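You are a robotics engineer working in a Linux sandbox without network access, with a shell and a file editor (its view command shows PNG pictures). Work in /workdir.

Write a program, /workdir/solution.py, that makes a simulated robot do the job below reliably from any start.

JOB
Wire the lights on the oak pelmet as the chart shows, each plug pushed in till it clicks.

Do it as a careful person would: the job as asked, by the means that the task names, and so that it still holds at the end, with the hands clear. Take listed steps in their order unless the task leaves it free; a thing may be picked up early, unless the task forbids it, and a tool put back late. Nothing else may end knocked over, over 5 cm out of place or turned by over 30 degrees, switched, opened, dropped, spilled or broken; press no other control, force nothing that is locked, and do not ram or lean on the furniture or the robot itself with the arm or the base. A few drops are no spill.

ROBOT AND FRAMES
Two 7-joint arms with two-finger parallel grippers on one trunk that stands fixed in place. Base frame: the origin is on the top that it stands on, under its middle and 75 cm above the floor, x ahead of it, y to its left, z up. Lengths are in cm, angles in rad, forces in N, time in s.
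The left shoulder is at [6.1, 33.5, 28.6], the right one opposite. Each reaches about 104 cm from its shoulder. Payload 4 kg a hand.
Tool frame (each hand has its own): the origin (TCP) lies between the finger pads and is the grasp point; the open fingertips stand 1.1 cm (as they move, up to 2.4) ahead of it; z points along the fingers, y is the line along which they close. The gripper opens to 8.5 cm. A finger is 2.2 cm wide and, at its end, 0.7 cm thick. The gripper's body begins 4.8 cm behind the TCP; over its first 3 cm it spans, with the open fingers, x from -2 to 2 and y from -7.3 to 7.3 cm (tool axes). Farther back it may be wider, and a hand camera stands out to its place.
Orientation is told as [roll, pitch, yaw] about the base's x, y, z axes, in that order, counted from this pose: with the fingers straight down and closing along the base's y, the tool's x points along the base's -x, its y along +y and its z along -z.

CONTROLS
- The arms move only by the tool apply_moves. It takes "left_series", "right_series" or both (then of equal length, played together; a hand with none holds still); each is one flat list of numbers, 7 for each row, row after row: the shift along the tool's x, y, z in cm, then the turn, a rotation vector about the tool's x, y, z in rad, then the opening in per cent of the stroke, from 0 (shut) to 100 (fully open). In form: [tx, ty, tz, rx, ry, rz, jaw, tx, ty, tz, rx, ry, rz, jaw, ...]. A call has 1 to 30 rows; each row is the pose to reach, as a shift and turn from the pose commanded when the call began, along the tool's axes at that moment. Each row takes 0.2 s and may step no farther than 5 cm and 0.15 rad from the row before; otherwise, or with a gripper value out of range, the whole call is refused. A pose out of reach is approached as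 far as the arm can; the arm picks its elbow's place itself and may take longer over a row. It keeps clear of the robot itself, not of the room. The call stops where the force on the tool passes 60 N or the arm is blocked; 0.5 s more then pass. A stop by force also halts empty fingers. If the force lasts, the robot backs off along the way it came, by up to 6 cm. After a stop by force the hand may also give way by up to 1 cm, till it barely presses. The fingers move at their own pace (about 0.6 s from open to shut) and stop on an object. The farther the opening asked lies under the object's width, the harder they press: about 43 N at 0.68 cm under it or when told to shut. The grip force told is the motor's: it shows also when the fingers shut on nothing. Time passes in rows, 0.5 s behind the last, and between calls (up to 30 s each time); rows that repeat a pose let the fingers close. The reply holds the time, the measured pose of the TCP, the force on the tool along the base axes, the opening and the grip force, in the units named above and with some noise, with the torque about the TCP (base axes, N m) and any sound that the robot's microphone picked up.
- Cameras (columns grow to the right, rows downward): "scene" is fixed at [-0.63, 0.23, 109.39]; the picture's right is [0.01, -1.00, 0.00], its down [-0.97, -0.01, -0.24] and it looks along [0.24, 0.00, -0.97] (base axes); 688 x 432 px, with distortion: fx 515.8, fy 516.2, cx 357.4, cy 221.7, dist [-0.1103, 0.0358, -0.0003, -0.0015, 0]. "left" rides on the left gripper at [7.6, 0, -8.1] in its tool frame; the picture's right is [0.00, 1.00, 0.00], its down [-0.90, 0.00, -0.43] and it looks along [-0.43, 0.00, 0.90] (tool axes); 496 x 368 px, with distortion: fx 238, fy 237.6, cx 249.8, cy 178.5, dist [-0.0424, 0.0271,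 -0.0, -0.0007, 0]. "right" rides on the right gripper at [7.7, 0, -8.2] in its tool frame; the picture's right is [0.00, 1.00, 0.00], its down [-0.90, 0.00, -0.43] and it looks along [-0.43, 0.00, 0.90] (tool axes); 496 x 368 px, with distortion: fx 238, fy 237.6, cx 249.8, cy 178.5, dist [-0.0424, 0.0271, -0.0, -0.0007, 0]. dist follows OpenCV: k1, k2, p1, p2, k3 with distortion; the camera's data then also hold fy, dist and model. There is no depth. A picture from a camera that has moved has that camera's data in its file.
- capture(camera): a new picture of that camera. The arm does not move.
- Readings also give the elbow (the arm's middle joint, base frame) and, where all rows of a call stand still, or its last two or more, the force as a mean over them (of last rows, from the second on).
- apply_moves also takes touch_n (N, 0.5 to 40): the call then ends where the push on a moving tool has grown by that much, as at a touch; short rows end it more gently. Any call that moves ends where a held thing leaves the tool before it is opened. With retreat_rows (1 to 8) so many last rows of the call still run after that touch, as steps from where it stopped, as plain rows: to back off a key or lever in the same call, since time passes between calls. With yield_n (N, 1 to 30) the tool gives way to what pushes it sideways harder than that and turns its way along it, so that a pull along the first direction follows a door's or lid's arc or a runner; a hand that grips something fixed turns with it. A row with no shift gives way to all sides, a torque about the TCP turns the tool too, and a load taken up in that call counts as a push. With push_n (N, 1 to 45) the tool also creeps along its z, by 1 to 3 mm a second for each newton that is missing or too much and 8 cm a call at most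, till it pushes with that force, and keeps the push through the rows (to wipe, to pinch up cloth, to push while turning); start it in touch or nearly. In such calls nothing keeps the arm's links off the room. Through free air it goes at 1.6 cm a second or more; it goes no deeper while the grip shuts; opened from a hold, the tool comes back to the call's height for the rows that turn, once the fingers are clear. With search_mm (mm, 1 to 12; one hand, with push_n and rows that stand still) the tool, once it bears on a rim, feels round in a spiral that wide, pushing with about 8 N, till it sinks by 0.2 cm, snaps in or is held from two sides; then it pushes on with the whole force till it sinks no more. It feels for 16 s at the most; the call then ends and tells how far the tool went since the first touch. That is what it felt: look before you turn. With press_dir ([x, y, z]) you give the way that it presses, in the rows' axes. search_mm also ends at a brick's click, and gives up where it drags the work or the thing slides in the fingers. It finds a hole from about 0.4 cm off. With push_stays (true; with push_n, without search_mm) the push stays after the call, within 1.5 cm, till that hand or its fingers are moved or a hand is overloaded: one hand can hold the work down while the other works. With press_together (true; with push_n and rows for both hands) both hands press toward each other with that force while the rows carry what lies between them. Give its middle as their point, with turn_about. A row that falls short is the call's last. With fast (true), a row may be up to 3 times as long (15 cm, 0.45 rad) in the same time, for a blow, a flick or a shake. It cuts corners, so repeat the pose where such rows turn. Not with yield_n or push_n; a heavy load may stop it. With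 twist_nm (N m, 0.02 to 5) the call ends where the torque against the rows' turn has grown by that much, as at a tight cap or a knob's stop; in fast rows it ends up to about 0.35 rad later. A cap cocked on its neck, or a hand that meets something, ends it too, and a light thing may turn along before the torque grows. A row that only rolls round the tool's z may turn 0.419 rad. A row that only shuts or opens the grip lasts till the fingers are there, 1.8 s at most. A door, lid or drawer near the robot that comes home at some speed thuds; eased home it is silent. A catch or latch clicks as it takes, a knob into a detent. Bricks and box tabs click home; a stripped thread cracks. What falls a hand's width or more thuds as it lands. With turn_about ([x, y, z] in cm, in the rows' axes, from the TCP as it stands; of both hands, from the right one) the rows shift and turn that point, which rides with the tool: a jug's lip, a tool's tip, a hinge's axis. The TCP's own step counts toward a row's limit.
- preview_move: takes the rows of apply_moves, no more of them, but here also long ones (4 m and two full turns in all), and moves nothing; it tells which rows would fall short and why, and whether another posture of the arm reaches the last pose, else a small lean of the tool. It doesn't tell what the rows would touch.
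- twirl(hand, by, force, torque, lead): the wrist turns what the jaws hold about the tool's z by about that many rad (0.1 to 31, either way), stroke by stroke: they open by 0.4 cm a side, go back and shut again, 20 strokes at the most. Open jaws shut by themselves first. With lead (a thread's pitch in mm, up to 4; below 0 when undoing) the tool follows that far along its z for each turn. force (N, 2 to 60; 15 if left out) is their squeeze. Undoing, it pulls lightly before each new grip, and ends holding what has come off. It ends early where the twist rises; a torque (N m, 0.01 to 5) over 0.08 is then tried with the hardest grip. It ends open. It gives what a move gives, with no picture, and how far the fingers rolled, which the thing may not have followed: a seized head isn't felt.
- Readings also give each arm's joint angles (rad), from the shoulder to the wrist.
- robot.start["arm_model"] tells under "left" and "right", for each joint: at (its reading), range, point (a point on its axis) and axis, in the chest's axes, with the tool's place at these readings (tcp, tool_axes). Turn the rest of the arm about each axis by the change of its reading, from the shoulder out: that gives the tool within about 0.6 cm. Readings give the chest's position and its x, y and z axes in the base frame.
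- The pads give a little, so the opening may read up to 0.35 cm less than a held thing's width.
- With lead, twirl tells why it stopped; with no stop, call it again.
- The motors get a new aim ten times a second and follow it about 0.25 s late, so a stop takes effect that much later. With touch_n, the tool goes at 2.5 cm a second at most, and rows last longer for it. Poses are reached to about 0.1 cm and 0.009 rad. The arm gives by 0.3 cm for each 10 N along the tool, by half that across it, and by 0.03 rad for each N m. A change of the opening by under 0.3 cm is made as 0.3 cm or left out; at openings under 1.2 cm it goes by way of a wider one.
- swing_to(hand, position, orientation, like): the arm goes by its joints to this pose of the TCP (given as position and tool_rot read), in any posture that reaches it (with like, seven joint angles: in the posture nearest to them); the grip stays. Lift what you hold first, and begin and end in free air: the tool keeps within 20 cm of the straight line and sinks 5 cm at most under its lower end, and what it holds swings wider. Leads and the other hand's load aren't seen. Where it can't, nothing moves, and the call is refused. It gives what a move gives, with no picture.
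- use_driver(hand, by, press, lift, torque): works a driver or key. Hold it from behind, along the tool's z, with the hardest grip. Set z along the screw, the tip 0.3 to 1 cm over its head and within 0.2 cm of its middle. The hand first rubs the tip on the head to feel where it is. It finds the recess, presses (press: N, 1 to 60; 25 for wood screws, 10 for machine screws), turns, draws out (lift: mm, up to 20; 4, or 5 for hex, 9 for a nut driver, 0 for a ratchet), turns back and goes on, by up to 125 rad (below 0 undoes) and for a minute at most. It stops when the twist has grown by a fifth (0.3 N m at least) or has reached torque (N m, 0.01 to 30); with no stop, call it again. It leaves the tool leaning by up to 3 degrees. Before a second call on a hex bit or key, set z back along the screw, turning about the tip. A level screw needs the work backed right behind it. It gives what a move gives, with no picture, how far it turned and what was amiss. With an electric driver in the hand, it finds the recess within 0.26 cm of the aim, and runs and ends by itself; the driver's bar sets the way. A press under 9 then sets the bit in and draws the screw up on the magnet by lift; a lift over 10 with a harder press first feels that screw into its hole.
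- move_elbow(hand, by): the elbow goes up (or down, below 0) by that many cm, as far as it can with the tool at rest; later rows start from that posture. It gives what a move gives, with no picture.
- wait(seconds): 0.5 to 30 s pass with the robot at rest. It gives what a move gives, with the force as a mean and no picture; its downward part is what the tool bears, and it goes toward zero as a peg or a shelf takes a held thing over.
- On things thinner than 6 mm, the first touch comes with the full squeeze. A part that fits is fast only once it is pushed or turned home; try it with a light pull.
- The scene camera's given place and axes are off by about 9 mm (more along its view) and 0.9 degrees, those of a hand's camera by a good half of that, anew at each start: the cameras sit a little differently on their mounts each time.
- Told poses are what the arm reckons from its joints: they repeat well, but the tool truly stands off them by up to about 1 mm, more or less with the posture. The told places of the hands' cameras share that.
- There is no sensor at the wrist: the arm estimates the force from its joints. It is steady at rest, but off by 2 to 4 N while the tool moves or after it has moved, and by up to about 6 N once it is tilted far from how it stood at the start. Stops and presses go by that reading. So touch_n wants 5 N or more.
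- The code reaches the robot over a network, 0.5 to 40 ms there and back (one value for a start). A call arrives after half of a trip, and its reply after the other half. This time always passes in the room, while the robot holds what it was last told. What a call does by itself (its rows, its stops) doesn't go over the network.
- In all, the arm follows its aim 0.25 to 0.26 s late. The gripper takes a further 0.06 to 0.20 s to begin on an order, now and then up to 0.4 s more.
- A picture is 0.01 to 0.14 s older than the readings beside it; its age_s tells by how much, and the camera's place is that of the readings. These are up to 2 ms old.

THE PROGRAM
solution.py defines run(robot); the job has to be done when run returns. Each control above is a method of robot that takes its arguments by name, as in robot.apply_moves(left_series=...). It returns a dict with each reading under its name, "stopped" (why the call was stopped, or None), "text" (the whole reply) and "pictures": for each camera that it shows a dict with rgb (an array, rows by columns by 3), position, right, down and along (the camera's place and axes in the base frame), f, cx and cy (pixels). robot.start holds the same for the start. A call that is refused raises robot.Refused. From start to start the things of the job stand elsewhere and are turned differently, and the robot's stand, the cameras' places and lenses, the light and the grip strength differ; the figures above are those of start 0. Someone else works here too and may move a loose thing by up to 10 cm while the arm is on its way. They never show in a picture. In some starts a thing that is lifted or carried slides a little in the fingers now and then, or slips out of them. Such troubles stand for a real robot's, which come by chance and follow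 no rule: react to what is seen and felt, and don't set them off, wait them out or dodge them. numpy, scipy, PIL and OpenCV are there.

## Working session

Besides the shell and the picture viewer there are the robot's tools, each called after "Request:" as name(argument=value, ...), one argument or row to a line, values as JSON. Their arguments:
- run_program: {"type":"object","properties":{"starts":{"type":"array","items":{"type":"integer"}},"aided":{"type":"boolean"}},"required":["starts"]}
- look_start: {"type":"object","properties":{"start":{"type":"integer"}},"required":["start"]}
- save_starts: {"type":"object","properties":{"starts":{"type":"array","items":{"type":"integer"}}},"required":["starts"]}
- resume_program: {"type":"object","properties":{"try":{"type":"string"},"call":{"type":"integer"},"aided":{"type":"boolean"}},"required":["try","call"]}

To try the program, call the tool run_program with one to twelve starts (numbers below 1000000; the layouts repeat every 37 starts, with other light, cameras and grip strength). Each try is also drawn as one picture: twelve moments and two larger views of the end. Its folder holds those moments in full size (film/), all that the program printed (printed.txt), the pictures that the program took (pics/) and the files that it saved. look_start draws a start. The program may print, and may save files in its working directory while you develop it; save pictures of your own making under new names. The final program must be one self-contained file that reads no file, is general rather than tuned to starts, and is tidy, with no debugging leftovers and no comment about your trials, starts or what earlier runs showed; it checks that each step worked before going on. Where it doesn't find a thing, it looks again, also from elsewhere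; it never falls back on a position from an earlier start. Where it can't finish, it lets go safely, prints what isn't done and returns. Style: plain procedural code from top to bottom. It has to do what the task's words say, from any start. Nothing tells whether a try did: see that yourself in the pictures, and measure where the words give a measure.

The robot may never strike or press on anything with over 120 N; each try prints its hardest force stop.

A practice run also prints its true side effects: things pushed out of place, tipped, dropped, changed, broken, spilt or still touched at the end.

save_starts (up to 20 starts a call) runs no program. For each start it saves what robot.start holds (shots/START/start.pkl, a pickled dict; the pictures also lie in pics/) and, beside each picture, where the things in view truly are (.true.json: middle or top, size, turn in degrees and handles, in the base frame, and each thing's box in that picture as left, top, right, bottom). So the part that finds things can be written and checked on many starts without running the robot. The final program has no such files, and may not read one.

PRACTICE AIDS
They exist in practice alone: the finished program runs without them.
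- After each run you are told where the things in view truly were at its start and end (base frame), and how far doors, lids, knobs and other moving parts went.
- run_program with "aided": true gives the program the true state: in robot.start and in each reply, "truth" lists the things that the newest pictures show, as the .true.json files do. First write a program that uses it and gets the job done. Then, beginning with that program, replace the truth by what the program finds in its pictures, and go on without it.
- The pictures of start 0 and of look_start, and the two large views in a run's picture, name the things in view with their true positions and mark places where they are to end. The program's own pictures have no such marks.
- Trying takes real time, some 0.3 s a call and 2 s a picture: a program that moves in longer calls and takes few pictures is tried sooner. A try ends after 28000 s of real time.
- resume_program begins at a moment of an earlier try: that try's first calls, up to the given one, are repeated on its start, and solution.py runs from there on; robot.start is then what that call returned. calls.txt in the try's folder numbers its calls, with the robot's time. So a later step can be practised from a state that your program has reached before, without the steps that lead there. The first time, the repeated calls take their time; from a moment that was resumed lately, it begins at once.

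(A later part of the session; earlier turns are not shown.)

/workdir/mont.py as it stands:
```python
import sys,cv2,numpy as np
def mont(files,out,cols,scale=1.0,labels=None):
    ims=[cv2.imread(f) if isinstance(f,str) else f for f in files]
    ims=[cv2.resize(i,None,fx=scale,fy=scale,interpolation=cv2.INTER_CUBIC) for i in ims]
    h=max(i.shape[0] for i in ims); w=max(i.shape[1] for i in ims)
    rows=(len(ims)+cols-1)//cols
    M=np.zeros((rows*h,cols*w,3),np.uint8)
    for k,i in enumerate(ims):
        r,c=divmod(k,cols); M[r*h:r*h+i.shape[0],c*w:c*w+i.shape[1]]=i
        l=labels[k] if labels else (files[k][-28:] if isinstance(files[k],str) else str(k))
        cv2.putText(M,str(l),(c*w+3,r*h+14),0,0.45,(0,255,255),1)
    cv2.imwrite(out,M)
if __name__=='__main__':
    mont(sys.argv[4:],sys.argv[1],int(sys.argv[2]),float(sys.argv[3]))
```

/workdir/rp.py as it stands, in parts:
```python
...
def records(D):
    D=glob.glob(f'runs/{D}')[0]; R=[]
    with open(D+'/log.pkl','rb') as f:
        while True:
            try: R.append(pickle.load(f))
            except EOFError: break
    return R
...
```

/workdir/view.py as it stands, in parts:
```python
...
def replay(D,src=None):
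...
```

```bash
cd /workdir; cat view.py rp.py ana.py
```

```text
# replay a logged run with the program version that made it; save surveys, steps, and the call each began at
import sys,time,io,contextlib
from rp import *
from mont import mont
class Done(Exception): pass
def replay(D,src=None):
    f=f'/tmp/rep_{D}.pkl'
    if os.path.exists(f) and not src: return pickle.load(open(f,'rb'))
    R=records(D); DD=glob.glob(f'runs/{D}')[0]
    if not src:
        t=os.path.getmtime(DD+'/log.pkl'); src=max([v for v in glob.glob('vers/*.py') if os.path.getmtime(v)<t],key=os.path.getmtime)
    m=mod(src)
    class Rb:
        start=R[0][2]; i=0; Refused=KeyError
        def __getattr__(s,name):
            def g(**kw):
                s.i+=1
                if s.i>=len(R) or R[s.i][0]!=name: raise Done(f'diverged at {s.i}')
                return R[s.i][2]
            return g
    rb=Rb(); EV=[]; tv=m.top_view; out={'surveys':[],'ev':EV,'views':{}}
    def top_view(job,views,*a,**k):
        top=tv(job,views,*a,**k); top['views']=views; out['pelmet']=job['pelmet'].copy(); return top
    m.top_view=top_view
    lk=m.look
    def look(job,hand):
        v=lk(job,hand); v['call']=rb.i; v['truth']=things(R[rb.i][2]); out['views'][rb.i]=v; return v
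    m.look=look
    sv=m.survey
    def survey(job,*a,**k):
        r=sv(job,*a,**k); top,loose=r[:2]
        g=m.level_grid(job['pelmet']+[-28,-41],(30,84),0.7,8); acc=np.zeros(g.shape,np.float32); best=np.full(g.shape[:2],1e9)
        for v in top['views']:
            c,seen=m.sample(v,g); seen&=~m.behind_gripper(v,g); d=np.linalg.norm(g-m.camera_pose(v)[0],axis=2); u=seen&(d<best); acc[u]=c[u]; best[u]=d[u]
        im=acc.astype(np.uint8)[...,::-1].copy(); px=lambda p:tuple(int(t) for t in ((p-g[0,0,:2])*8)[::-1])
        for p in loose.values(): cv2.line(im,px(p['centre']),px(p['centre']+3*m.heading(p['yaw'])),(0,255,0),1)
        out['surveys'].append([rb.i,im[::-1,::-1].copy(),'']); return r
    m.survey=survey
    def pr(*a):
        s=' '.join(str(x) for x in a); EV.append((rb.i,s))
        if out['surveys']: out['surveys'][-1][2]+=s+' '
    m.print=pr
    try: m.run(rb)
    except Done as e: pr(e)
    pickle.dump(out,open(f,'wb')); return out
def calls(D,a,b):
    R=records(D)
    for i in range(a,min(b,len(R))):
        n,kw,o=R[i]
        if n=='capture': print(i,'cap',kw['camera'],[(t['name'][:3],t['centre'],t['yaw']+90,t['tilt']) for t in things(o) if t['name'].endswith('plug') and len(sys.argv)>5 and t['name'].startswith(sys.argv[5])]); continue
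        h='left' if 'left_series' in kw or kw.get('hand')=='left' else 'right'
        x=[l[:110] for l in o['text'].split('\n') if l.startswith(('heard','stopped in')) or 'out of reach' in l]
        print(i,h[0],o[h+'_position'],np.round(o[h+'_tool_rot'],2).tolist(),'F',np.round(o[h+'_contact_force']).astype(int).tolist(),o[h+'_finger_gap'],*x)
if __name__=='__main__':
    D=sys.argv[2]
    if sys.argv[1]=='s':
        o=replay(D); S=o['surveys']; a,b=(int(x) for x in sys.argv[3:5]) if len(sys.argv)>3 else (0,12)
        mont([s[1] for s in S[a:b]],'v/a.png',3,0.8,[f'{s[0]} {s[2][:56]}' for s in S[a:b]])
    if sys.argv[1]=='c': calls(D,int(sys.argv[3]),int(sys.argv[4]))
    if sys.argv[1]=='p':
        R=records(D); I=[i for i in range(int(sys.argv[3]),int(sys.argv[4])) if R[i][0]=='capture']
        crop=[int(a) for a in sys.argv[5].split(',')] if len(sys.argv)>5 else [0,0,700,500]
        ims=[R[i][2]['pictures'][R[i][1]['camera']]['rgb'] for i in I]
        ims=[(im if im.shape[1]>500 else im[::-1,::-1])[crop[1]:crop[1]+crop[3],crop[0]:crop[0]+crop[2],::-1].copy() for im in ims]
        mont(ims,'v/b.png',int(sys.argv[7]) if len(sys.argv)>7 else 4,float(sys.argv[6]) if len(sys.argv)>6 else 0.7,I)
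import pickle,glob,importlib.util,sys,numpy as np,cv2,os
def records(D):
    D=glob.glob(f'runs/{D}')[0]; R=[]
    with open(D+'/log.pkl','rb') as f:
        while True:
            try: R.append(pickle.load(f))
            except EOFError: break
    return R
def mod(*files):
    import types; m=types.ModuleType('m'); src='\n'.join(open(f).read() for f in files); open('/tmp/_m.py','w').write(src); exec(compile(src,'/tmp/_m.py','exec'),m.__dict__); return m
def things(r):
    T=r.get('truth') or []; return T['things'] if isinstance(T,dict) else T
def views(m,D):
    """all pictures of a run as views (mounts zero), with truth"""
    R=records(D); last=R[0][2]; V=[]; mounts={'left':np.zeros(6),'right':np.zeros(6)}
    for i,(n,kw,out) in enumerate(R[1:],1):
        if n=='capture':
            class Rb:
                def capture(s,camera): return out
            h=kw['camera']; job={'robot':Rb(),'reply':last,h:{'mount':mounts[h]}}
            v=m.look(job,h); v['truth']=things(out); v['call']=i; v['gap']=last[h+'_finger_gap']; v['force']=last[h+'_finger_force']; V.append(v)
        elif 'left_position' in out: last=out
    return V,mounts
def calibrated(m,D):
    V,mounts=views(m,D); f=f'/tmp/cal_{D}.pkl'
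    if os.path.exists(f):
        p,ms=pickle.load(open(f,'rb'))
        for h in ms: mounts[h][:]=ms[h]
        return V,p
    job={h:{'mount':mounts[h]} for h in mounts}; job['pelmet'],sc=m.match_pelmet(V[:2]); k=2
    for h in ('left','right'):
        vs=[]
        while V[k]['hand']==h and len(vs)<8: vs.append(V[k]); k+=1
        print(D,h,round(sc,2),len(vs),m.fit_mount(job,h,vs))
    pickle.dump((job['pelmet'],mounts),open(f,'wb')); return V,job['pelmet']
# in-hand estimates against truth
import sys
from view import *
for D in sys.argv[1:]:
    o=replay(D); R=records(D); V=o['views']; out=[]
    for i,s in o['ev']:
        if s.strip().startswith('r') and ' o' in s:
            v=V[i]; T=[t for t in v['truth'] if t['name'].endswith('plug')]
            t=min(T,key=lambda t:np.linalg.norm(t['centre']-v['tcp']))
            d=np.array(t['centre'])-v['tcp']
            out.append(f"{i}{t['name'][:3]} {s.strip()} [{d[0]:.1f} {d[2]:.1f} {t['tilt']}]")
    print(D,' | '.join(out))
```

View /workdir/start0/pics/000_scene.png

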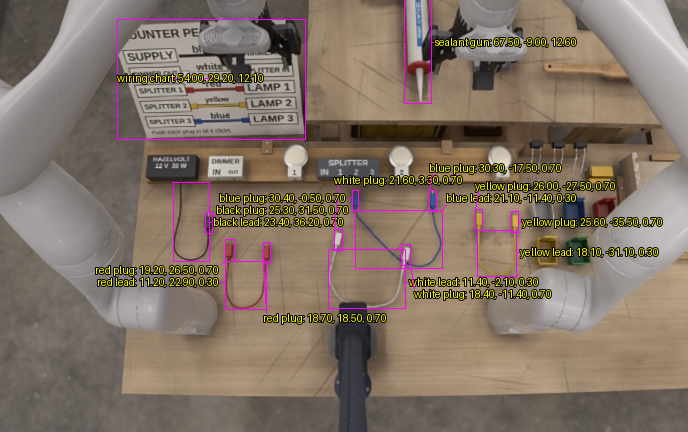

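```bash
cd /workdir; ls runs/010_start7; for s in 0 2 5 7 10 19; do echo == $s; head -c 900 runs/010_start$s/printed.txt; echo; done; python3 view.py s 010_start7
```

```text
calls.txt
film
film.png
log.pkl
pics
printed.txt
solution.py
== 0
DIN r ok; DOUT l aside [-15.  -0.] True; S1 r ok; L1 r ok; DOUT l ok; SIN r ok; S3 l miss; S3 r miss; S2 l ok; L2 l ok; L3 r ok; S3 l ok; left: set()

== 2
DIN l ok; DOUT r aside [-16.  12.] True; S1 l ok; L1 l ok; DOUT l ok; SIN r ok; S3 r ok; S2 r ok; L2 r ok; L3 r ok; left: set()

== 5
DIN l ok; SIN l aside [-12.  -2.] True; S1 r ok; L1 r ok; DOUT l ok; SIN r ok; S3 l ok; S2 l ok; L2 l ok; L3 r ok; left: set()

== 7
DIN r ok; S1 r ok; L1 r ok; DOUT l ok; SIN r ok; S3 l ok; S2 l ok; L2 l ok; L3 r miss; L3 r miss; L3 r miss; L3 r miss; L3 r miss; left: {'LAMP 3'}

== 10
DIN l ok; S1 r ok; L1 l ok; DOUT l ok; SIN r miss; SIN l ok; S3 r ok; S2 r ok; L2 l miss; L2 l miss; nopush; nopush; nopush; L2 r fail; nopush; nopush; L2 l fail; left: {'LAMP 2', 'LAMP 3'}

== 19
DIN l ok; DOUT l aside [-6. 16.] True; S1 r ok; DOUT l ok; L1 l ok; SIN l caught; SIN r miss; SIN l ok; S3 r ok; S2 r ok; L2 l miss; L2 l miss; L2 l miss; left: {'LAMP 2', 'LAMP 3'}
```

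View /workdir/v/a.png

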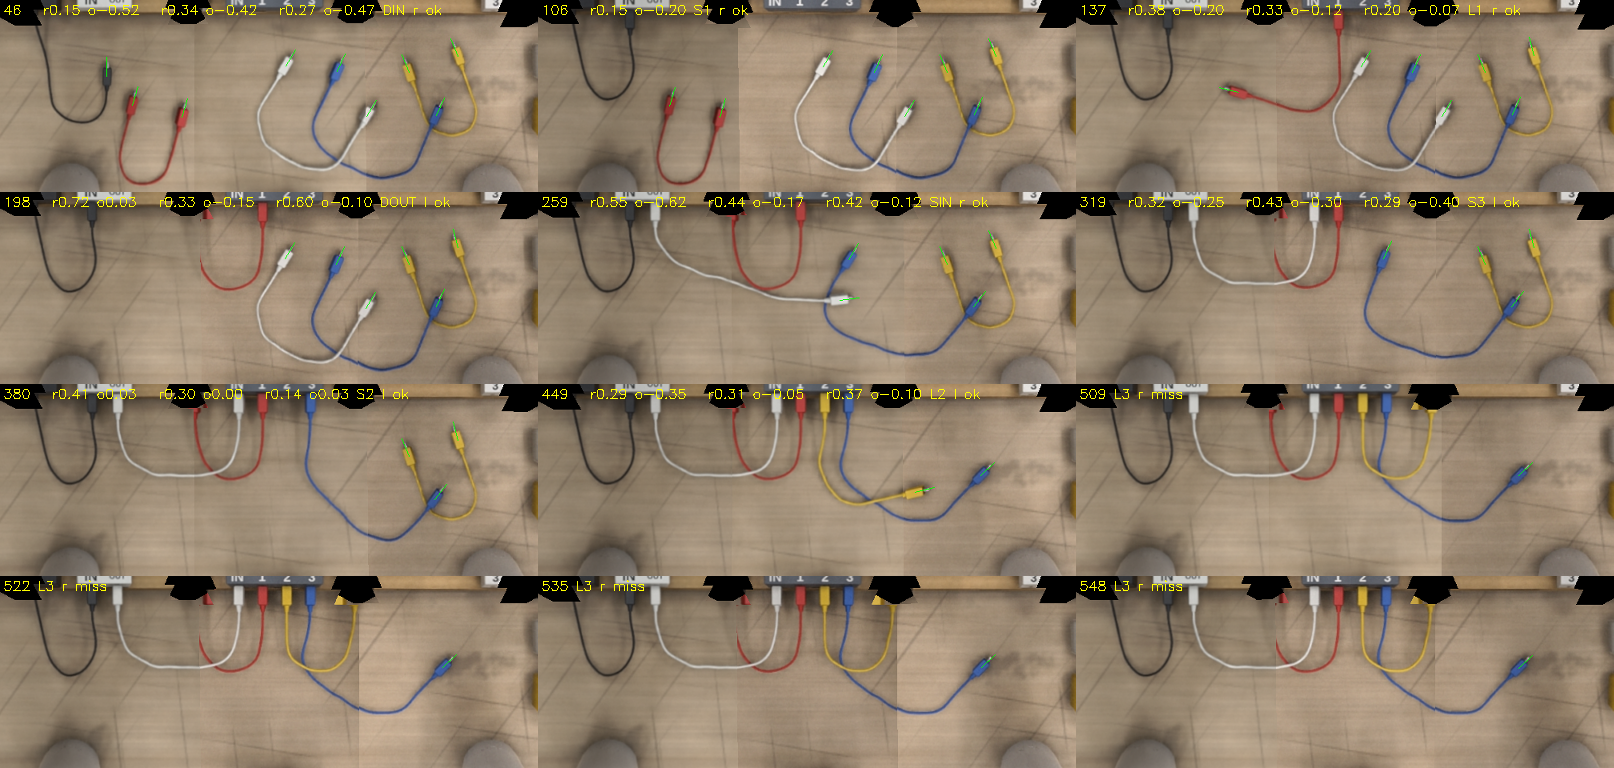

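```bash
cd /workdir; python3 view.py c 010_start7 509 523 blu; python3 - <<'E'
from view import *
for D in ('010_start19','010_start10','010_start0'):
    o=replay(D); print(D,[(s[0],s[2][-14:]) for s in o['surveys']])
E
```

```text
509 cap right [('blu', [33.1, -4.1, 3.1], 0.0, 90), ('blu', [22.2, -25.3, 0.7], -44.0, 90)]
510 l [30.07, 58.06, 20.13] [0.0, 0.1, 0.8] F [-2, -1, -2] 8.5
511 r [23.54, -27.15, 13.77] [0.01, 0.44, -0.78] F [1, -3, 1] 8.5
512 r [23.57, -27.19, 9.23] [0.0, 0.45, -0.78] F [1, -1, 1] 8.5
513 cap right [('blu', [33.1, -4.1, 3.1], 0.0, 90), ('blu', [22.2, -25.3, 0.7], -44.0, 90)]
514 r [18.46, -21.87, 8.78] [-0.0, 0.45, -0.78] F [1, -1, -1] 8.5
515 cap right [('blu', [33.1, -4.1, 3.1], 0.0, 90), ('blu', [22.2, -25.3, 0.7], -44.0, 90)]
516 r [18.28, -21.81, 10.92] [0.0, 0.44, -0.78] F [0, -1, 0] 8.5
517 r [32.35, 0.89, 19.43] [0.0, 0.5, 0.0] F [1, -2, -1] 8.5
518 cap right [('blu', [33.1, -4.1, 3.1], 0.0, 90), ('blu', [22.2, -25.3, 0.7], -44.0, 90)]
519 r [32.51, -25.02, 19.5] [0.0, 0.5, -0.0] F [0, -1, 0] 8.5
520 cap right [('blu', [33.1, -4.1, 3.1], 0.0, 90), ('blu', [22.2, -25.3, 0.7], -44.0, 90)]
521 l [32.43, 26.85, 19.49] [0.01, 0.5, 0.0] F [-1, -1, -2] 8.5
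522 cap left [('blu', [33.1, -4.1, 3.1], 0.0, 90), ('blu', [22.2, -25.3, 0.7], -44.0, 90)]
010_start19 [(46, '0.30 DIN l ok '), (106, '-6. 16.] True '), (128, '-0.20 S1 r ok '), (188, '.15 DOUT l ok '), (247, '-0.32 L1 l ok '), (308, 'SIN l caught '), (330, 'SIN r miss '), (343, '0.05 SIN l ok '), (403, '-0.42 S3 r ok '), (462, '-0.17 S2 r ok '), (497, 'L2 l miss '), (510, 'L2 l miss '), (523, 'L2 l miss '), (536, "3', 'LAMP 2'} ")]
010_start10 [(46, '0.15 DIN l ok '), (105, '-0.27 S1 r ok '), (134, '-0.37 L1 l ok '), (194, '.22 DOUT l ok '), (254, 'SIN r miss '), (267, '0.13 SIN l ok '), (326, '-0.10 S3 r ok '), (355, '-0.05 S2 r ok '), (391, 'L2 l miss '), (404, 'L2 l miss '), (417, 'ush L2 r fail '), (524, 'ush L2 l fail '), (621, "3', 'LAMP 2'} ")]
010_start0 [(46, '0.15 DIN r ok '), (92, '5.  -0.] True '), (114, 'o0.18 S1 r ok '), (175, 'o0.03 L1 r ok '), (237, '.08 DOUT l ok '), (297, '0.42 SIN r ok '), (357, 'S3 l miss '), (373, 'S3 r miss '), (389, 'o0.00 S2 l ok '), (425, 'o0.00 L2 l ok '), (486, '-0.10 L3 r ok '), (547, '-0.20 S3 l ok '), (577, 'left: set() ')]
```

```bash
cd /workdir; python3 view.py c 010_start10 417 470 yel | cut -c1-150; python3 view.py p 010_start10 417 470 98,40,300,260 1.3 4
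```

```text
417 cap right [('yel', [38.1, -10.7, 3.1], 0.0, 90), ('yel', [23.2, -25.8, 1.6], 247.0, 51)]
418 l [29.9, 57.99, 20.06] [-0.0, 0.09, 0.8] F [-1, -1, 0] 8.51
419 r [24.3, -27.35, 13.65] [0.0, 0.44, -0.8] F [0, 1, 0] 8.51
420 r [24.29, -27.38, 9.2] [-0.0, 0.45, -0.8] F [-1, -1, 1] 8.51
421 cap right [('yel', [38.1, -10.7, 3.1], 0.0, 90), ('yel', [23.2, -25.8, 1.6], 247.0, 51)]
422 r [21.4, -23.45, 8.85] [-0.0, 0.45, -0.89] F [-1, -1, -1] 8.51 right hand out of reach, approached as far as the arm can: row 2 (row 2: joint 4 at
423 cap right [('yel', [38.1, -10.7, 3.1], 0.0, 90), ('yel', [23.2, -25.8, 1.6], 247.0, 51)]
424 r [23.33, -25.97, 7.1] [0.0, 0.45, -0.92] F [0, -1, 2] 2.77
425 r [23.29, -25.97, 3.09] [-0.0, 0.45, -0.92] F [0, -1, 0] 2.77
426 r [23.28, -25.98, 3.08] [-0.0, 0.45, -0.92] F [0, -1, 0] 1.33
427 cap right [('yel', [38.1, -10.7, 3.1], 0.0, 90), ('yel', [23.1, -25.8, 1.6], 217.0, 64)]
428 r [23.35, -25.94, 8.63] [-0.0, 0.45, -0.92] F [1, -1, 0] 1.29
429 r [33.99, -20.45, 8.61] [-0.0, 0.45, 0.0] F [-2, -1, 0] 1.29
430 cap right [('yel', [38.1, -10.7, 3.1], 0.0, 90), ('yel', [33.7, -20.5, 7.2], -90.0, 64)]
431 r [36.12, -20.47, 5.56] [-0.0, 0.45, 0.0] F [1, -1, 2] 1.29
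432 cap right [('yel', [38.1, -10.7, 3.1], 0.0, 90), ('yel', [35.8, -20.5, 4.1], 270.0, 64)]
433 r [37.25, -20.5, 5.57] [-0.0, 0.45, 0.0] F [1, -1, 1] 1.29
434 r [37.67, -20.46, 5.57] [-0.0, 0.45, 0.0] F [0, -1, 1] 1.29
435 r [37.85, -20.47, 5.62] [-0.0, 0.46, 0.0] F [-5, -2, 2] 1.29
436 r [37.88, -20.47, 5.63] [-0.0, 0.46, 0.0] F [-10, -1, 3] 1.29
437 r [37.91, -20.47, 5.6] [-0.0, 0.48, 0.0] F [-16, -3, 5] 1.29
438 r [37.98, -20.47, 5.57] [-0.0, 0.48, -0.0] F [-23, -4, 6] 1.29
439 r [38.03, -20.47, 5.56] [-0.0, 0.49, -0.0] F [-28, -4, 8] 1.29
440 r [38.08, -20.46, 5.59] [-0.01, 0.5, -0.0] F [-36, -5, 9] 1.29
441 r [38.11, -20.46, 5.6] [-0.01, 0.51, -0.0] F [-40, -5, 10] 1.29
442 r [38.34, -20.44, 5.55] [-0.01, 0.52, -0.01] F [-42, -6, 8] 1.29
443 r [36.07, -20.48, 5.57] [-0.0, 0.45, 0.0] F [2, -2, 1] 1.29
444 r [33.96, -20.5, 5.53] [-0.0, 0.45, 0.0] F [1, -1, 1] 1.29
445 r [33.99, -20.48, 3.19] [-0.0, 0.45, 0.0] F [-2, 0, 1] 1.29
446 r [33.98, -20.48, 3.19] [-0.0, 0.45, 0.0] F [-2, 0, 2] 2.29
447 r [33.99, -20.5, 8.17] [0.0, 0.45, 0.0] F [-1, -1, 1] 2.29
448 r [40.98, -20.46, 9.03] [0.0, -0.0, 0.0] F [0, -1, 0] 8.51
449 cap right [('yel', [38.1, -10.7, 3.1], 0.0, 90), ('yel', [34.1, -20.3, 1.1], -33.0, 68)]
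450 r [33.62, -20.08, 8.5] [0.0, 0.0, -0.57] F [-2, 0, 1] 8.51
451 cap right [('yel', [38.1, -10.7, 3.1], 0.0, 90), ('yel', [34.1, -20.3, 1.1], -33.0, 68)]
452 r [33.63, -20.08, 6.56] [0.0, 0.0, -0.57] F [-1, 0, 3] 2.37
453 r [33.62, -20.09, 2.51] [0.0, 0.0, -0.57] F [-1, -3, 1] 2.37
454 r [33.62, -20.09, 2.61] [0.0, 0.0, -0.57] F [-2, -3, 1] 1.41
455 cap right [('yel', [38.1, -10.7, 3.1], 0.0, 90), ('yel', [34.0, -20.4, 1.1], -33.0, 68)]
456 r [33.6, -20.13, 8.1] [0.0, 0.0, -0.57] F [1, -2, 0] 1.41
457 r [33.4, -20.47, 8.1] [0.0, 0.0, 0.0] F [-1, -1, 1] 1.41
458 cap right [('yel', [38.1, -10.7, 3.1], 0.0, 90), ('yel', [33.9, -20.5, 6.7], 0.0, 68)]
459 r [33.41, -20.48, 8.09] [0.0, 0.0, 0.0] F [-1, -1, 1] 1.41
460 r [33.36, -20.53, 2.58] [0.0, 0.0, 0.0] F [-1, -2, 0] 1.41
461 r [33.47, -20.51, 2.6] [0.0, 0.0, 0.0] F [0, -2, 0] 2.29
462 r [33.38, -20.52, 7.59] [0.0, -0.0, 0.0] F [0, 0, 1] 2.29
463 r [40.99, -20.44, 9.04] [0.0, -0.0, 0.0] F [0, 0, 0] 8.51
464 cap right [('yel', [38.1, -10.7, 3.1], 0.0, 90), ('yel', [34.5, -20.3, 1.2], -28.0, 66)]
465 r [34.01, -20.16, 8.55] [0.0, -0.0, -0.52] F [0, -2, 1] 8.51
466 cap right [('yel', [38.1, -10.7, 3.1], 0.0, 90), ('yel', [34.5, -20.3, 1.2], -28.0, 66)]
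467 r [33.98, -20.09, 6.54] [0.0, -0.0, -0.52] F [0, -1, 0] 2.37
468 r [34.07, -20.13, 2.56] [0.0, -0.0, -0.52] F [0, 0, 1] 2.37
469 r [34.07, -20.13, 2.56] [0.0, -0.0, -0.52] F [0, 0, 1] 1.41
```

View /workdir/v/b.png

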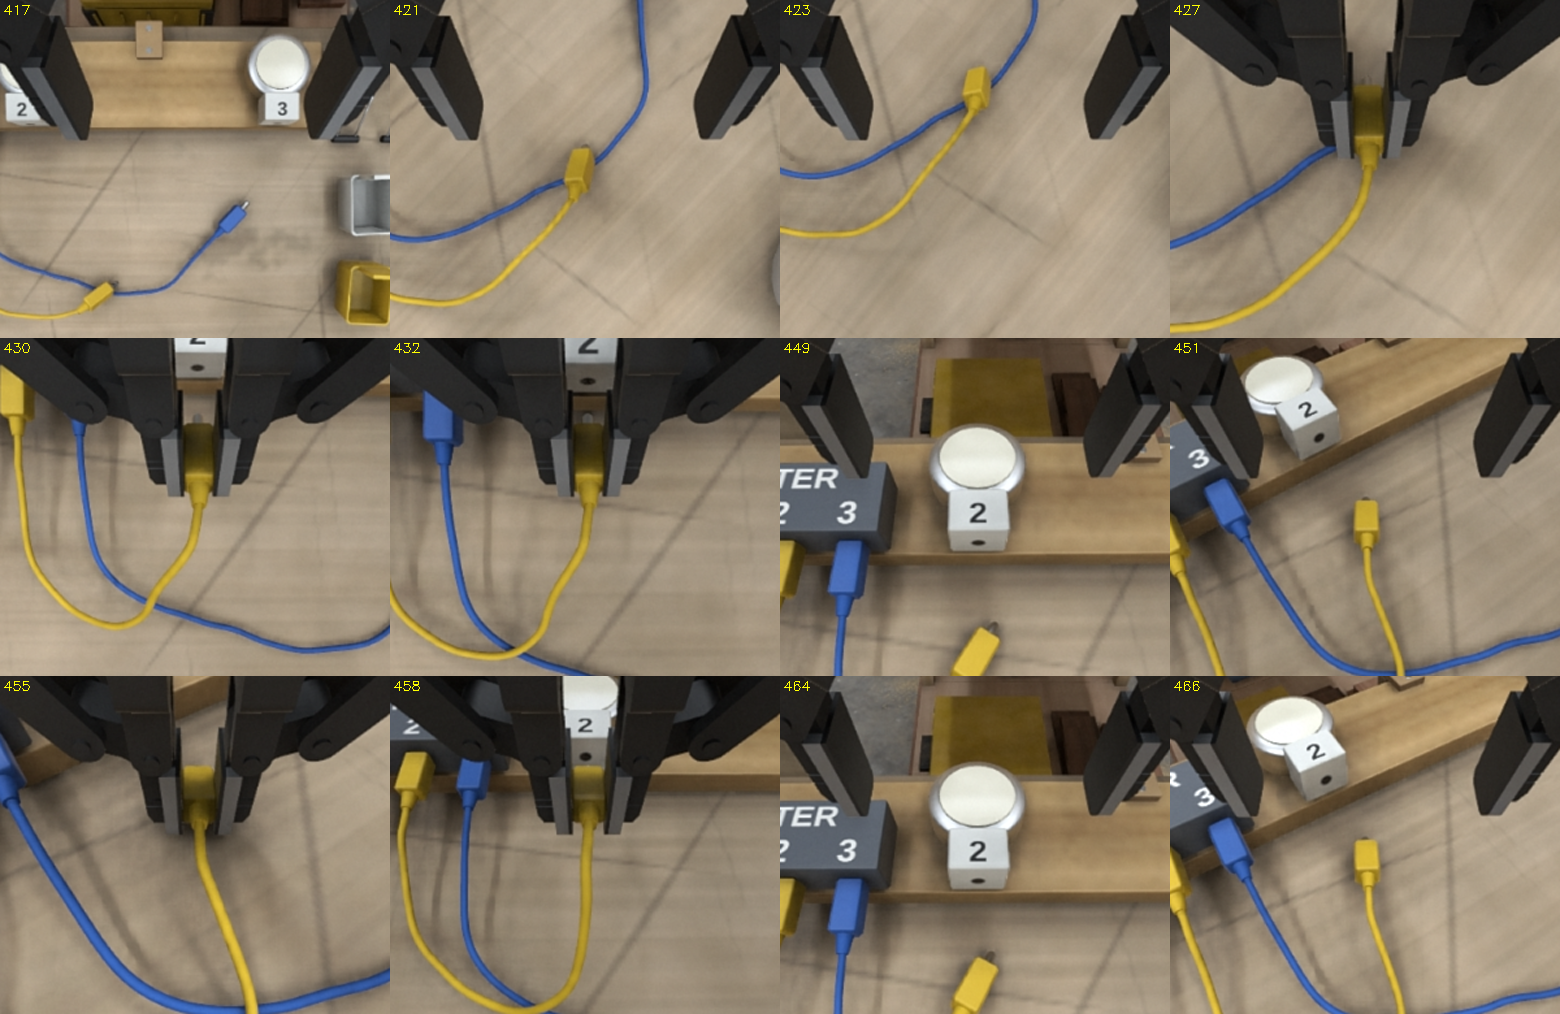

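```bash
cd /workdir; cat lay.py | head -30; python3 - <<'E'
from rp import *
for s in (0,2,5,7,10,19):
    R=records(f'010_start{s}'); o=[]
    for i,(n,kw,out) in enumerate(R):
        if n=='apply_moves' and out.get('heard'):
            h='left' if 'left_series' in kw else 'right'
            o.append(f"{out[h+'_finger_gap']}/{-out[h+'_contact_force'][0]:.0f}" if 'snap' in str(out['heard']) else f"[{i} {out['heard']}]")
    print(s,*o)
E
python3 lay.py >/dev/null; ls -t v | head -3
```

```text
import json,glob,numpy as np,cv2
from mont import mont
COL={'black':(0,0,0),'white':(255,255,255),'red':(0,0,220),'yellow':(0,220,240),'blue':(220,80,0)}
SOCK={'black':[29.3],'white':[25.7,6.1],'red':[12.5,2.7],'yellow':[-0.7,-10.5],'blue':[-4.1,-32.5]}
def layout(s):
    T={}
    for f in glob.glob(f'shots/{s}/pics/*.true.json'):
        for t in json.load(open(f))['things']: T[(t['name'],tuple(t['centre']))]=t
    T=list(T.values())
    e=[c for t in T if t['name']=='black lead' for c in t['corners'] if c[2]>3]
    off=np.array([e[0][0]+0.3-34.4,e[0][1]-37.5]) if e else None
    return T,off
if __name__=='__main__':
  ims=[];lab=[]
  for s in range(37):
    T,off=layout(s)
    k=4.4; im=np.full((int(32*k),int(88*k),3),(130,160,190),np.uint8)
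    o=off if off is not None else np.zeros(2)
    px=lambda p:(int((45-(p[1]-o[1]))*k),int((37-(p[0]-o[0]))*k))
    for c,ys in SOCK.items():
        for y in ys: cv2.circle(im,px([34.4+o[0],y+o[1]]),3,COL[c],-1)
    cv2.circle(im,px([5,0]),8,(60,60,60),-1)
    for sy in (33,-33): cv2.circle(im,px([6,sy]),8,(200,200,200),-1)
    for t in T:
        c=t['name'].split()[0]
        if t['name'].endswith('plug'):
            a=np.radians(t['yaw']+90); d=np.array([np.cos(a),np.sin(a)]); p=np.array(t['centre'][:2])
            cv2.line(im,px(p-2*d),px(p+1.3*d),COL[c],5); cv2.line(im,px(p),px(p+2.5*d),COL[c],1)
        if t['name'].endswith('lead') and c in COL:
            cv2.polylines(im,[np.array([px(p) for p in t['corners']])],True,COL[c],1)
0 1.4/13 1.4/18 1.4/18 1.4/14 1.4/12 1.4/17 1.4/15 1.4/15 1.4/11
2 1.4/7 1.4/19 1.4/12 1.4/8 1.4/13 1.4/16 1.4/14 1.4/18 1.4/17
5 1.4/17 1.4/16 1.4/16 1.4/19 1.4/16 1.4/10 1.4/23 1.4/17 1.4/26
7 1.4/10 1.4/19 1.4/17 1.4/18 1.4/11 1.4/16 1.4/35 1.4/11
10 1.41/8 1.41/9 1.41/12 1.41/15 1.41/10 1.41/10 1.41/22
19 1.4/16 1.4/14 1.4/11 1.4/18 1.4/14 1.4/10 1.4/18
a.png
b.png
a2.png
```

```bash
cd /workdir; tail -5 lay.py; python3 -c "
from PIL import Image; print(Image.open('v/a.png').size)"
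```

```text
            cv2.line(im,px(p-2*d),px(p+1.3*d),COL[c],5); cv2.line(im,px(p),px(p+2.5*d),COL[c],1)
        if t['name'].endswith('lead') and c in COL:
            cv2.polylines(im,[np.array([px(p) for p in t['corners']])],True,COL[c],1)
    ims.append(im); lab.append(f'{s} {None if off is None else np.round(off)}')
  mont(ims,'v/a.png',5,1,lab)
(1935, 1120)
```

View /workdir/v/a.png

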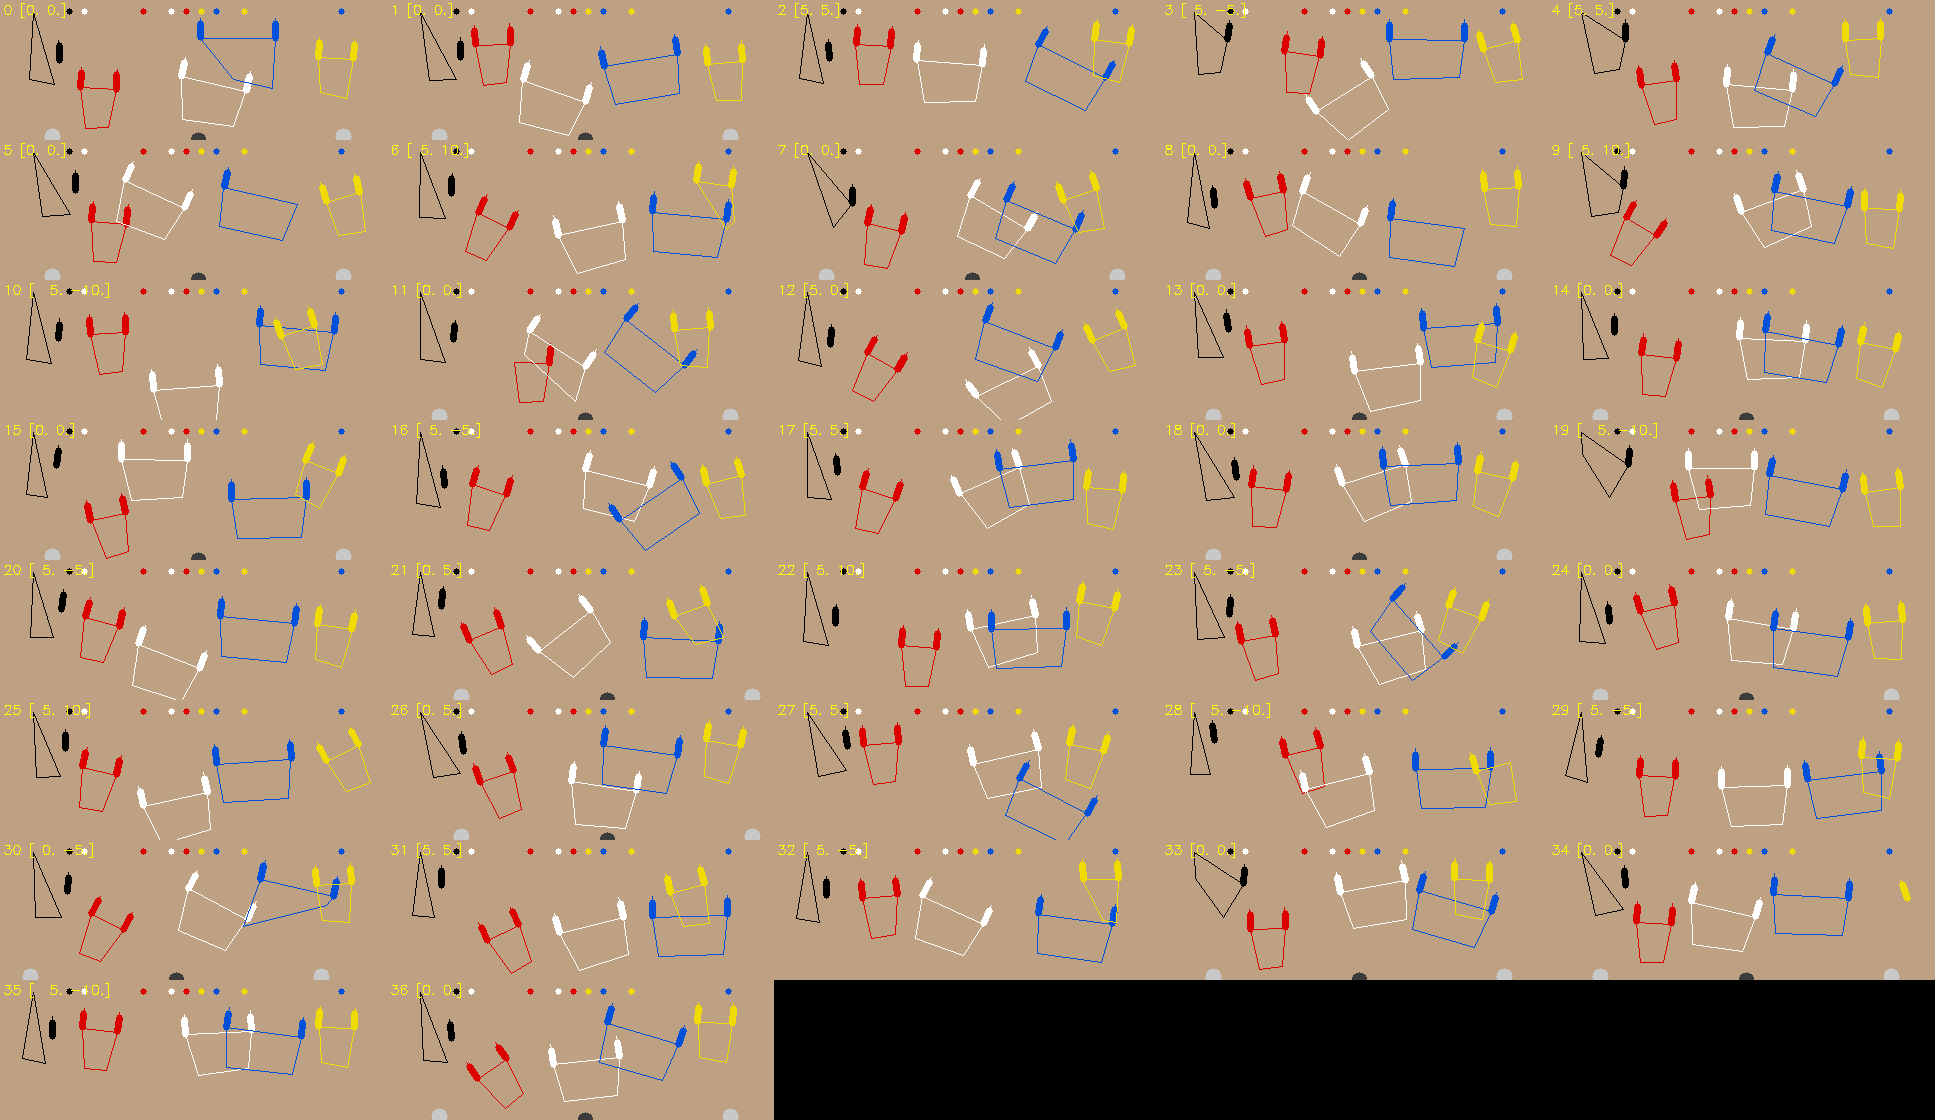

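```bash
cd /workdir; python3 view.py c 010_start19 499 505 | cut -c1-170; echo; python3 view.py c 010_start19 332 338 | cut -c1-170; echo; python3 view.py c 010_start10 256 262 | cut -c1-170; echo;  python3 view.py c 010_start10 393 399 | cut -c1-170; echo; python3 view.py c 010_start0 360 368 blu | cut -c1-170; python3 view.py s 010_start19 0 12
```

```text
499 l [28.58, -21.73, 14.93] [-0.0, 0.11, -1.03] F [-2, 0, 1] 8.52 left hand out of reach, approached as far as the arm can: row 11 (row 11: the arm would meet the other 
500 l [28.6, -21.68, 14.99] [-0.0, 0.11, -1.03] F [-2, 0, 1] 8.52 left hand out of reach, approached as far as the arm can: row 1 (row 1: the arm would meet the other arm
501 cap left []
502 l [28.59, -21.68, 14.99] [-0.0, 0.11, -1.03] F [-2, 0, 1] 8.52 left hand out of reach, approached as far as the arm can: row 1 (row 1: the arm would meet the other ar
503 cap left []
504 l [27.09, -22.78, 12.23] [-0.0, 0.07, -1.14] F [-1, -1, 1] 2.36 left hand out of reach, approached as far as the arm can: row 2 (row 2: the arm would meet the other a

332 r [38.06, -10.38, 13.67] [-0.0, 0.02, -0.62] F [-2, 1, 1] 8.52 right hand out of reach, approached as far as the arm can: row 9 (row 9: joint 6, 7 at its end (1 is at
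333 r [38.11, -10.42, 12.57] [0.0, 0.01, -0.63] F [-1, 2, 1] 8.52 right hand out of reach, approached as far as the arm can: row 1 (row 1: joint 6, 7 at its end (1 is at 
334 cap right []
335 r [37.37, -10.0, 12.03] [0.0, 0.01, -0.62] F [-1, 1, 1] 8.52 right hand out of reach, approached as far as the arm can: row 1 (row 1: joint 6, 7 at its end (1 is at t
336 cap right []
337 r [36.81, -9.52, 11.54] [0.0, 0.01, -0.61] F [0, -1, 1] 2.4 right hand out of reach, approached as far as the arm can: row 1 (row 1: joint 6, 7 at its end (1 is at th

256 r [25.11, -18.35, 14.38] [0.0, 0.07, -1.21] F [0, -2, 0] 8.51 right hand out of reach, approached as far as the arm can: row 12 (row 12: joint 6, 7 at its end (1 is a
257 r [25.01, -18.35, 14.38] [0.0, 0.08, -1.21] F [0, -2, 0] 8.51 right hand out of reach, approached as far as the arm can: row 1 (row 1: joint 6, 7 at its end (1 is at 
258 cap right []
259 r [24.95, -18.36, 14.24] [0.0, 0.08, -1.21] F [0, -2, 0] 8.51 right hand out of reach, approached as far as the arm can: row 1 (row 1: joint 6, 7 at its end (1 is at 
260 cap right []
261 r [24.88, -18.32, 14.15] [0.0, 0.08, -1.22] F [0, -1, 0] 2.37 right hand out of reach, approached as far as the arm can: row 1 (row 1: joint 6, 7 at its end (1 is at 

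393 l [28.57, -23.93, 14.73] [-0.0, 0.07, -0.78] F [1, -1, 0] 8.51 left hand out of reach, approached as far as the arm can: row 12 (row 12: the arm would meet the other 
394 l [28.61, -23.89, 14.76] [-0.0, 0.07, -0.78] F [0, -1, 0] 8.51 left hand out of reach, approached as far as the arm can: row 1 (row 1: the arm would meet the other ar
395 cap left []
396 l [28.61, -23.89, 14.75] [-0.0, 0.07, -0.78] F [1, -1, 0] 8.51 left hand out of reach, approached as far as the arm can: row 1 (row 1: the arm would meet the other ar
397 cap left []
398 l [28.61, -23.88, 14.74] [-0.0, 0.07, -0.78] F [1, -1, 0] 2.41 left hand out of reach, approached as far as the arm can: row 1 (row 1: the arm would meet the other ar

360 l [37.16, -2.57, 8.91] [-0.0, 0.0, -0.39] F [1, 0, 0] 8.53
361 cap left [('blu', [30.6, 0.1, 0.7], -25.0, 90), ('blu', [30.3, -17.4, 0.7], -14.0, 90)]
362 l [30.23, 0.44, 8.45] [-0.0, 0.0, -0.41] F [1, 1, 1] 8.53
363 cap left [('blu', [30.6, 0.1, 0.7], -25.0, 90), ('blu', [30.3, -17.4, 0.7], -14.0, 90)]
364 l [30.16, 0.38, 6.52] [0.0, 0.0, -0.41] F [1, 1, 0] 2.44
365 l [30.11, 0.36, 5.24] [0.0, 0.0, -0.41] F [0, 1, 2] 2.44 stopped in row 5 (left hand): the force on the tool changed by as much as was asked; the commanded pose now l
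366 l [30.2, 0.43, 9.31] [-0.0, 0.0, -0.41] F [1, 1, 1] 2.44
367 l [30.19, 0.41, 11.07] [-0.0, 0.0, -0.41] F [0, 0, 1] 2.44
```

View /workdir/v/a.png

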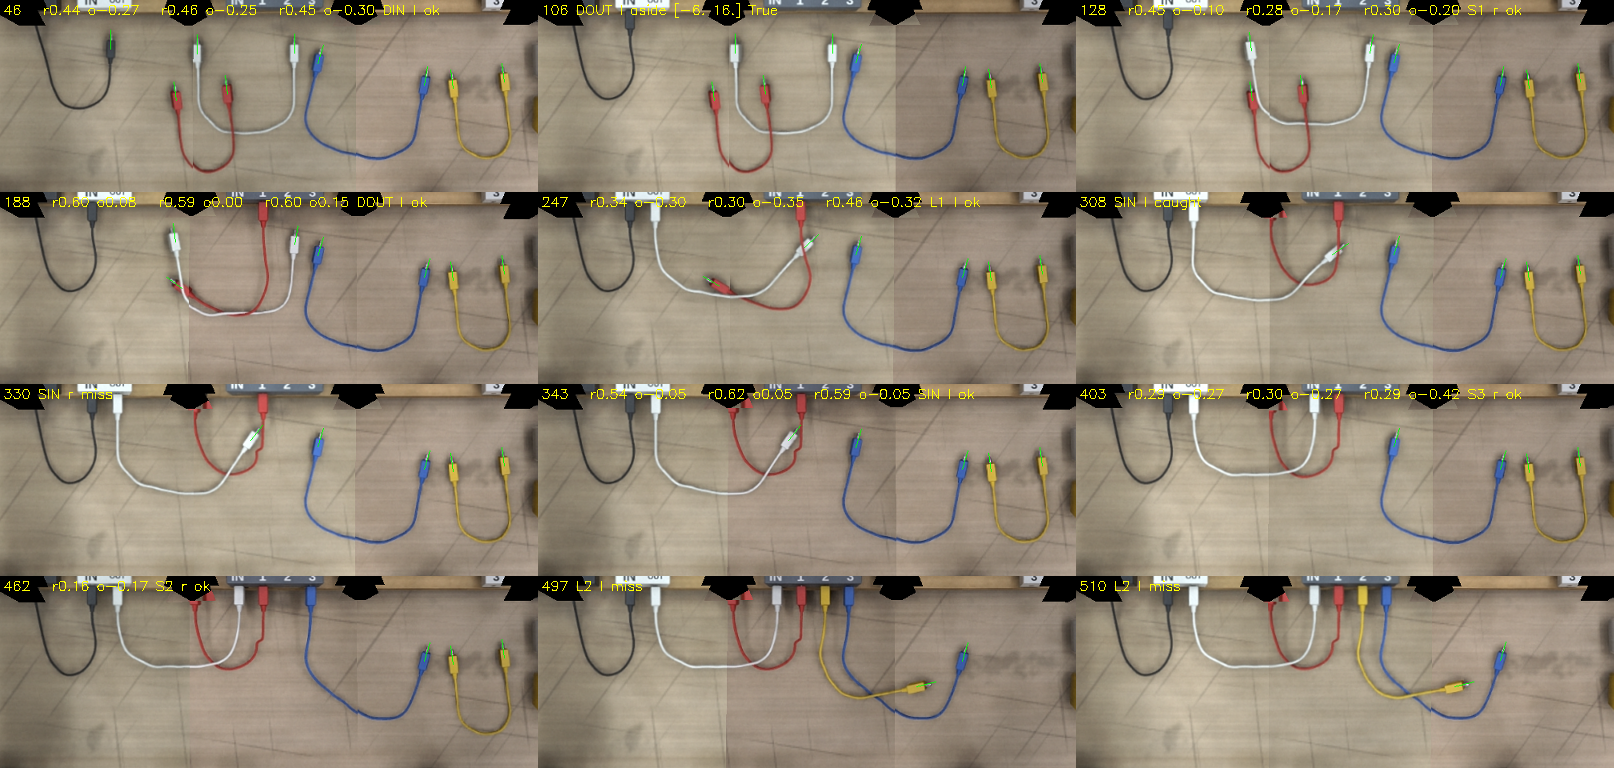

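```bash
cd /workdir; cat kin.py | head -60; python3 - <<'E'
from rp import *
R=records('010_start19')
am=R[0][2]['arm_model']
print([ (np.round(j['range'],2).tolist()) for j in (am['right']['joints'] if 'joints' in am['right'] else am['right'])])
for D,I in (('010_start19',(498,499,331,332)),('010_start10',(255,256,392,393))):
    R=records(D)
    for i in I:
        o=R[i][2]
        print(D,i,[(h[0],o[h+'_position'],o[h+'_tool_rot'][2],o[h+'_elbow'],o[h+'_joint angles']) for h in ('left','right')])
        print([l for l in o['text'].split('\n') if 'out of reach' in l])
E
```

```text
import pickle,numpy as np
from scipy.spatial.transform import Rotation as Rot
from scipy.optimize import least_squares
d=pickle.load(open('shots/0/start.pkl','rb'))
AM=d['arm_model']; CH=np.array(d['chest position'])
R0=np.diag([-1.,1.,-1.])
def rot(roll=0,pitch=0,yaw=0): return Rot.from_euler('xyz',[roll,pitch,yaw]).as_matrix()@R0
def fk(h,q):
    m=AM[h]; R=np.eye(3); t=np.zeros(3); pts=[]
    for i in range(7):
        p=np.array(m['point'][i]); a=np.array(m['axis'][i]); a=a/np.linalg.norm(a)
        Ri=Rot.from_rotvec(a*(q[i]-m['at'][i])).as_matrix()
        pts.append(R@p+t+CH)
        t=R@(p-Ri@p)+t; R=R@Ri
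    return R@np.array(m['tcp'])+t+CH, R@np.array(m['tool_axes']).T, pts
def ik(h,p,R,q0,q3=None):
    def f(q):
        pp,RR,_=fk(h,q)
        e=[(pp-p),30*Rot.from_matrix(RR.T@R).as_rotvec()]
        e.append([10*(q[2]-q3)])
        return np.concatenate(e)
    s=least_squares(f,q0)
    return s.x,s.cost
if __name__=='__main__':
    print(fk('left',[-0.113, -0.113, -0.363, 2.344, -0.052, 0.904, 2.923])[:2])
    for p in ([32,28.5,3],[37,38.5,3],[32,12,3],[22,5,1],[20,-10,1],[30,-20,1]):
        q=np.array([0,0.3,0,2.2,0,0.7,3.0])
        for q3 in (0,-0.3,-0.6,-1,-1.4):
            q,c=ik('left',np.array(p),rot(),q,q3)
            print(p,q3,np.round(q,2),round(c,3),np.round(fk('left',q)[2][3]))Traceback (most recent call last):
  File "<stdin>", line 4, in <module>
TypeError: string indices must be integers, not 'str'
```

```bash
cd /workdir; python3 - <<'E'
from rp import *
R=records('010_start19')
am=R[0][2]['arm_model']
print(np.round(am['right']['range'],2).tolist()); print(am['right']['point'],am['right']['at'])
for D,I in (('010_start19',(498,499,331,332)),('010_start10',(255,256,392,393))):
    R=records(D)
    for i in I:
        o=R[i][2]
        print(D,i,*[(h[0],o[h+'_position'],o[h+'_tool_rot'][2],o[h+'_elbow'],np.round(o[h+'_joint angles'],1).tolist()) for h in ('left','right')])
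        print([l[60:] for l in o['text'].split('\n') if 'out of reach' in l])
E
```

```text
[[-3.05, 3.05], [-2.2, 2.2], [-3.05, 3.05], [0.03, 2.53], [-3.05, 3.05], [-2.04, 2.04], [-3.05, 3.05]]
[[6.0, -33.0, -12.83], [6.36, -33.4, 0.0], [10.53, -30.44, 20.42], [14.59, -26.47, 40.69], [32.63, -36.73, 38.63], [41.64, -42.2, 37.66], [41.67, -42.2, 20.92]] [0.74211, 0.24365, 1.27566, 1.59296, -0.23335, 1.4776, -2.59496]
010_start19 498 ('l', [37.66, 17.08, 19.53], 0.002, [35.3, 41.1, 57.7], [-0.2, 0.8, -1.0, 1.6, 0.3, 1.5, 2.3]) ('r', [29.76, -58.05, 20.04], -0.806, [36.39, -29.9, 57.5], [0.1, 0.8, 1.6, 1.9, -0.7, 1.4, -2.2])
[]
010_start19 499 ('l', [28.58, -21.73, 14.93], -1.035, [31.71, 6.69, 49.11], [0.8, 1.1, -1.0, 1.0, 0.8, 1.5, 2.6]) ('r', [29.86, -57.99, 20.03], -0.805, [36.41, -29.7, 57.51], [0.1, 0.8, 1.6, 1.9, -0.7, 1.4, -2.2])
['w 11 (row 11: the arm would meet the other arm; short by 2.8 cm and 0.07 rad)']
010_start19 331 ('l', [29.93, 57.94, 20.09], 0.8, [7.32, 49.78, 67.2], [-1.4, 0.4, -0.9, 1.9, 0.3, 1.1, 2.8]) ('r', [37.47, -35.0, 19.48], 0.0, [31.0, -14.11, 56.69], [0.7, 0.8, 1.3, 1.7, -0.5, 1.6, -2.4])
[]
010_start19 332 ('l', [29.93, 57.93, 20.09], 0.8, [7.32, 49.78, 67.2], [-1.4, 0.4, -0.9, 1.9, 0.3, 1.1, 2.8]) ('r', [38.06, -10.38, 13.67], -0.625, [16.8, 7.6, 31.2], [1.3, 1.5, 2.1, 2.0, -1.3, 2.0, -3.1])
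['ow 9 (row 9: joint 6, 7 at its end (1 is at the shoulder); short by 0.9 cm and 0.035 rad)']
010_start10 255 ('l', [29.94, 58.0, 20.07], 0.801, [8.02, 48.8, 67.51], [-1.4, 0.4, -0.8, 1.9, 0.3, 1.1, 2.8]) ('r', [37.47, -35.08, 19.52], -0.005, [31.97, -12.31, 54.41], [0.7, 0.9, 1.4, 1.7, -0.5, 1.7, -2.3])
[]
010_start10 256 ('l', [29.95, 57.99, 20.08], 0.801, [8.01, 48.81, 67.61], [-1.4, 0.4, -0.8, 1.9, 0.3, 1.1, 2.8]) ('r', [25.11, -18.35, 14.38], -1.213, [17.3, 7.3, 33.29], [1.3, 1.4, 2.4, 2.4, -0.8, 2.0, -3.1])
['ow 12 (row 12: joint 6, 7 at its end (1 is at the shoulder); short by 0.4 cm and 0.017 rad)']
010_start10 392 ('l', [37.44, 16.96, 19.65], 0.0, [34.71, 40.51, 58.4], [-0.2, 0.8, -1.0, 1.6, 0.3, 1.5, 2.3]) ('r', [29.88, -58.0, 20.11], -0.803, [35.0, -30.01, 58.9], [0.1, 0.8, 1.6, 1.9, -0.7, 1.4, -2.3])
[]
010_start10 393 ('l', [28.57, -23.93, 14.73], -0.777, [30.31, 5.81, 49.51], [0.9, 1.1, -0.9, 0.9, 0.7, 1.5, 2.4]) ('r', [29.89, -57.98, 20.1], -0.801, [35.0, -29.91, 58.89], [0.1, 0.8, 1.6, 1.9, -0.7, 1.4, -2.3])
['w 12 (row 12: the arm would meet the other arm; short by 3.8 cm and 0.087 rad)']
```

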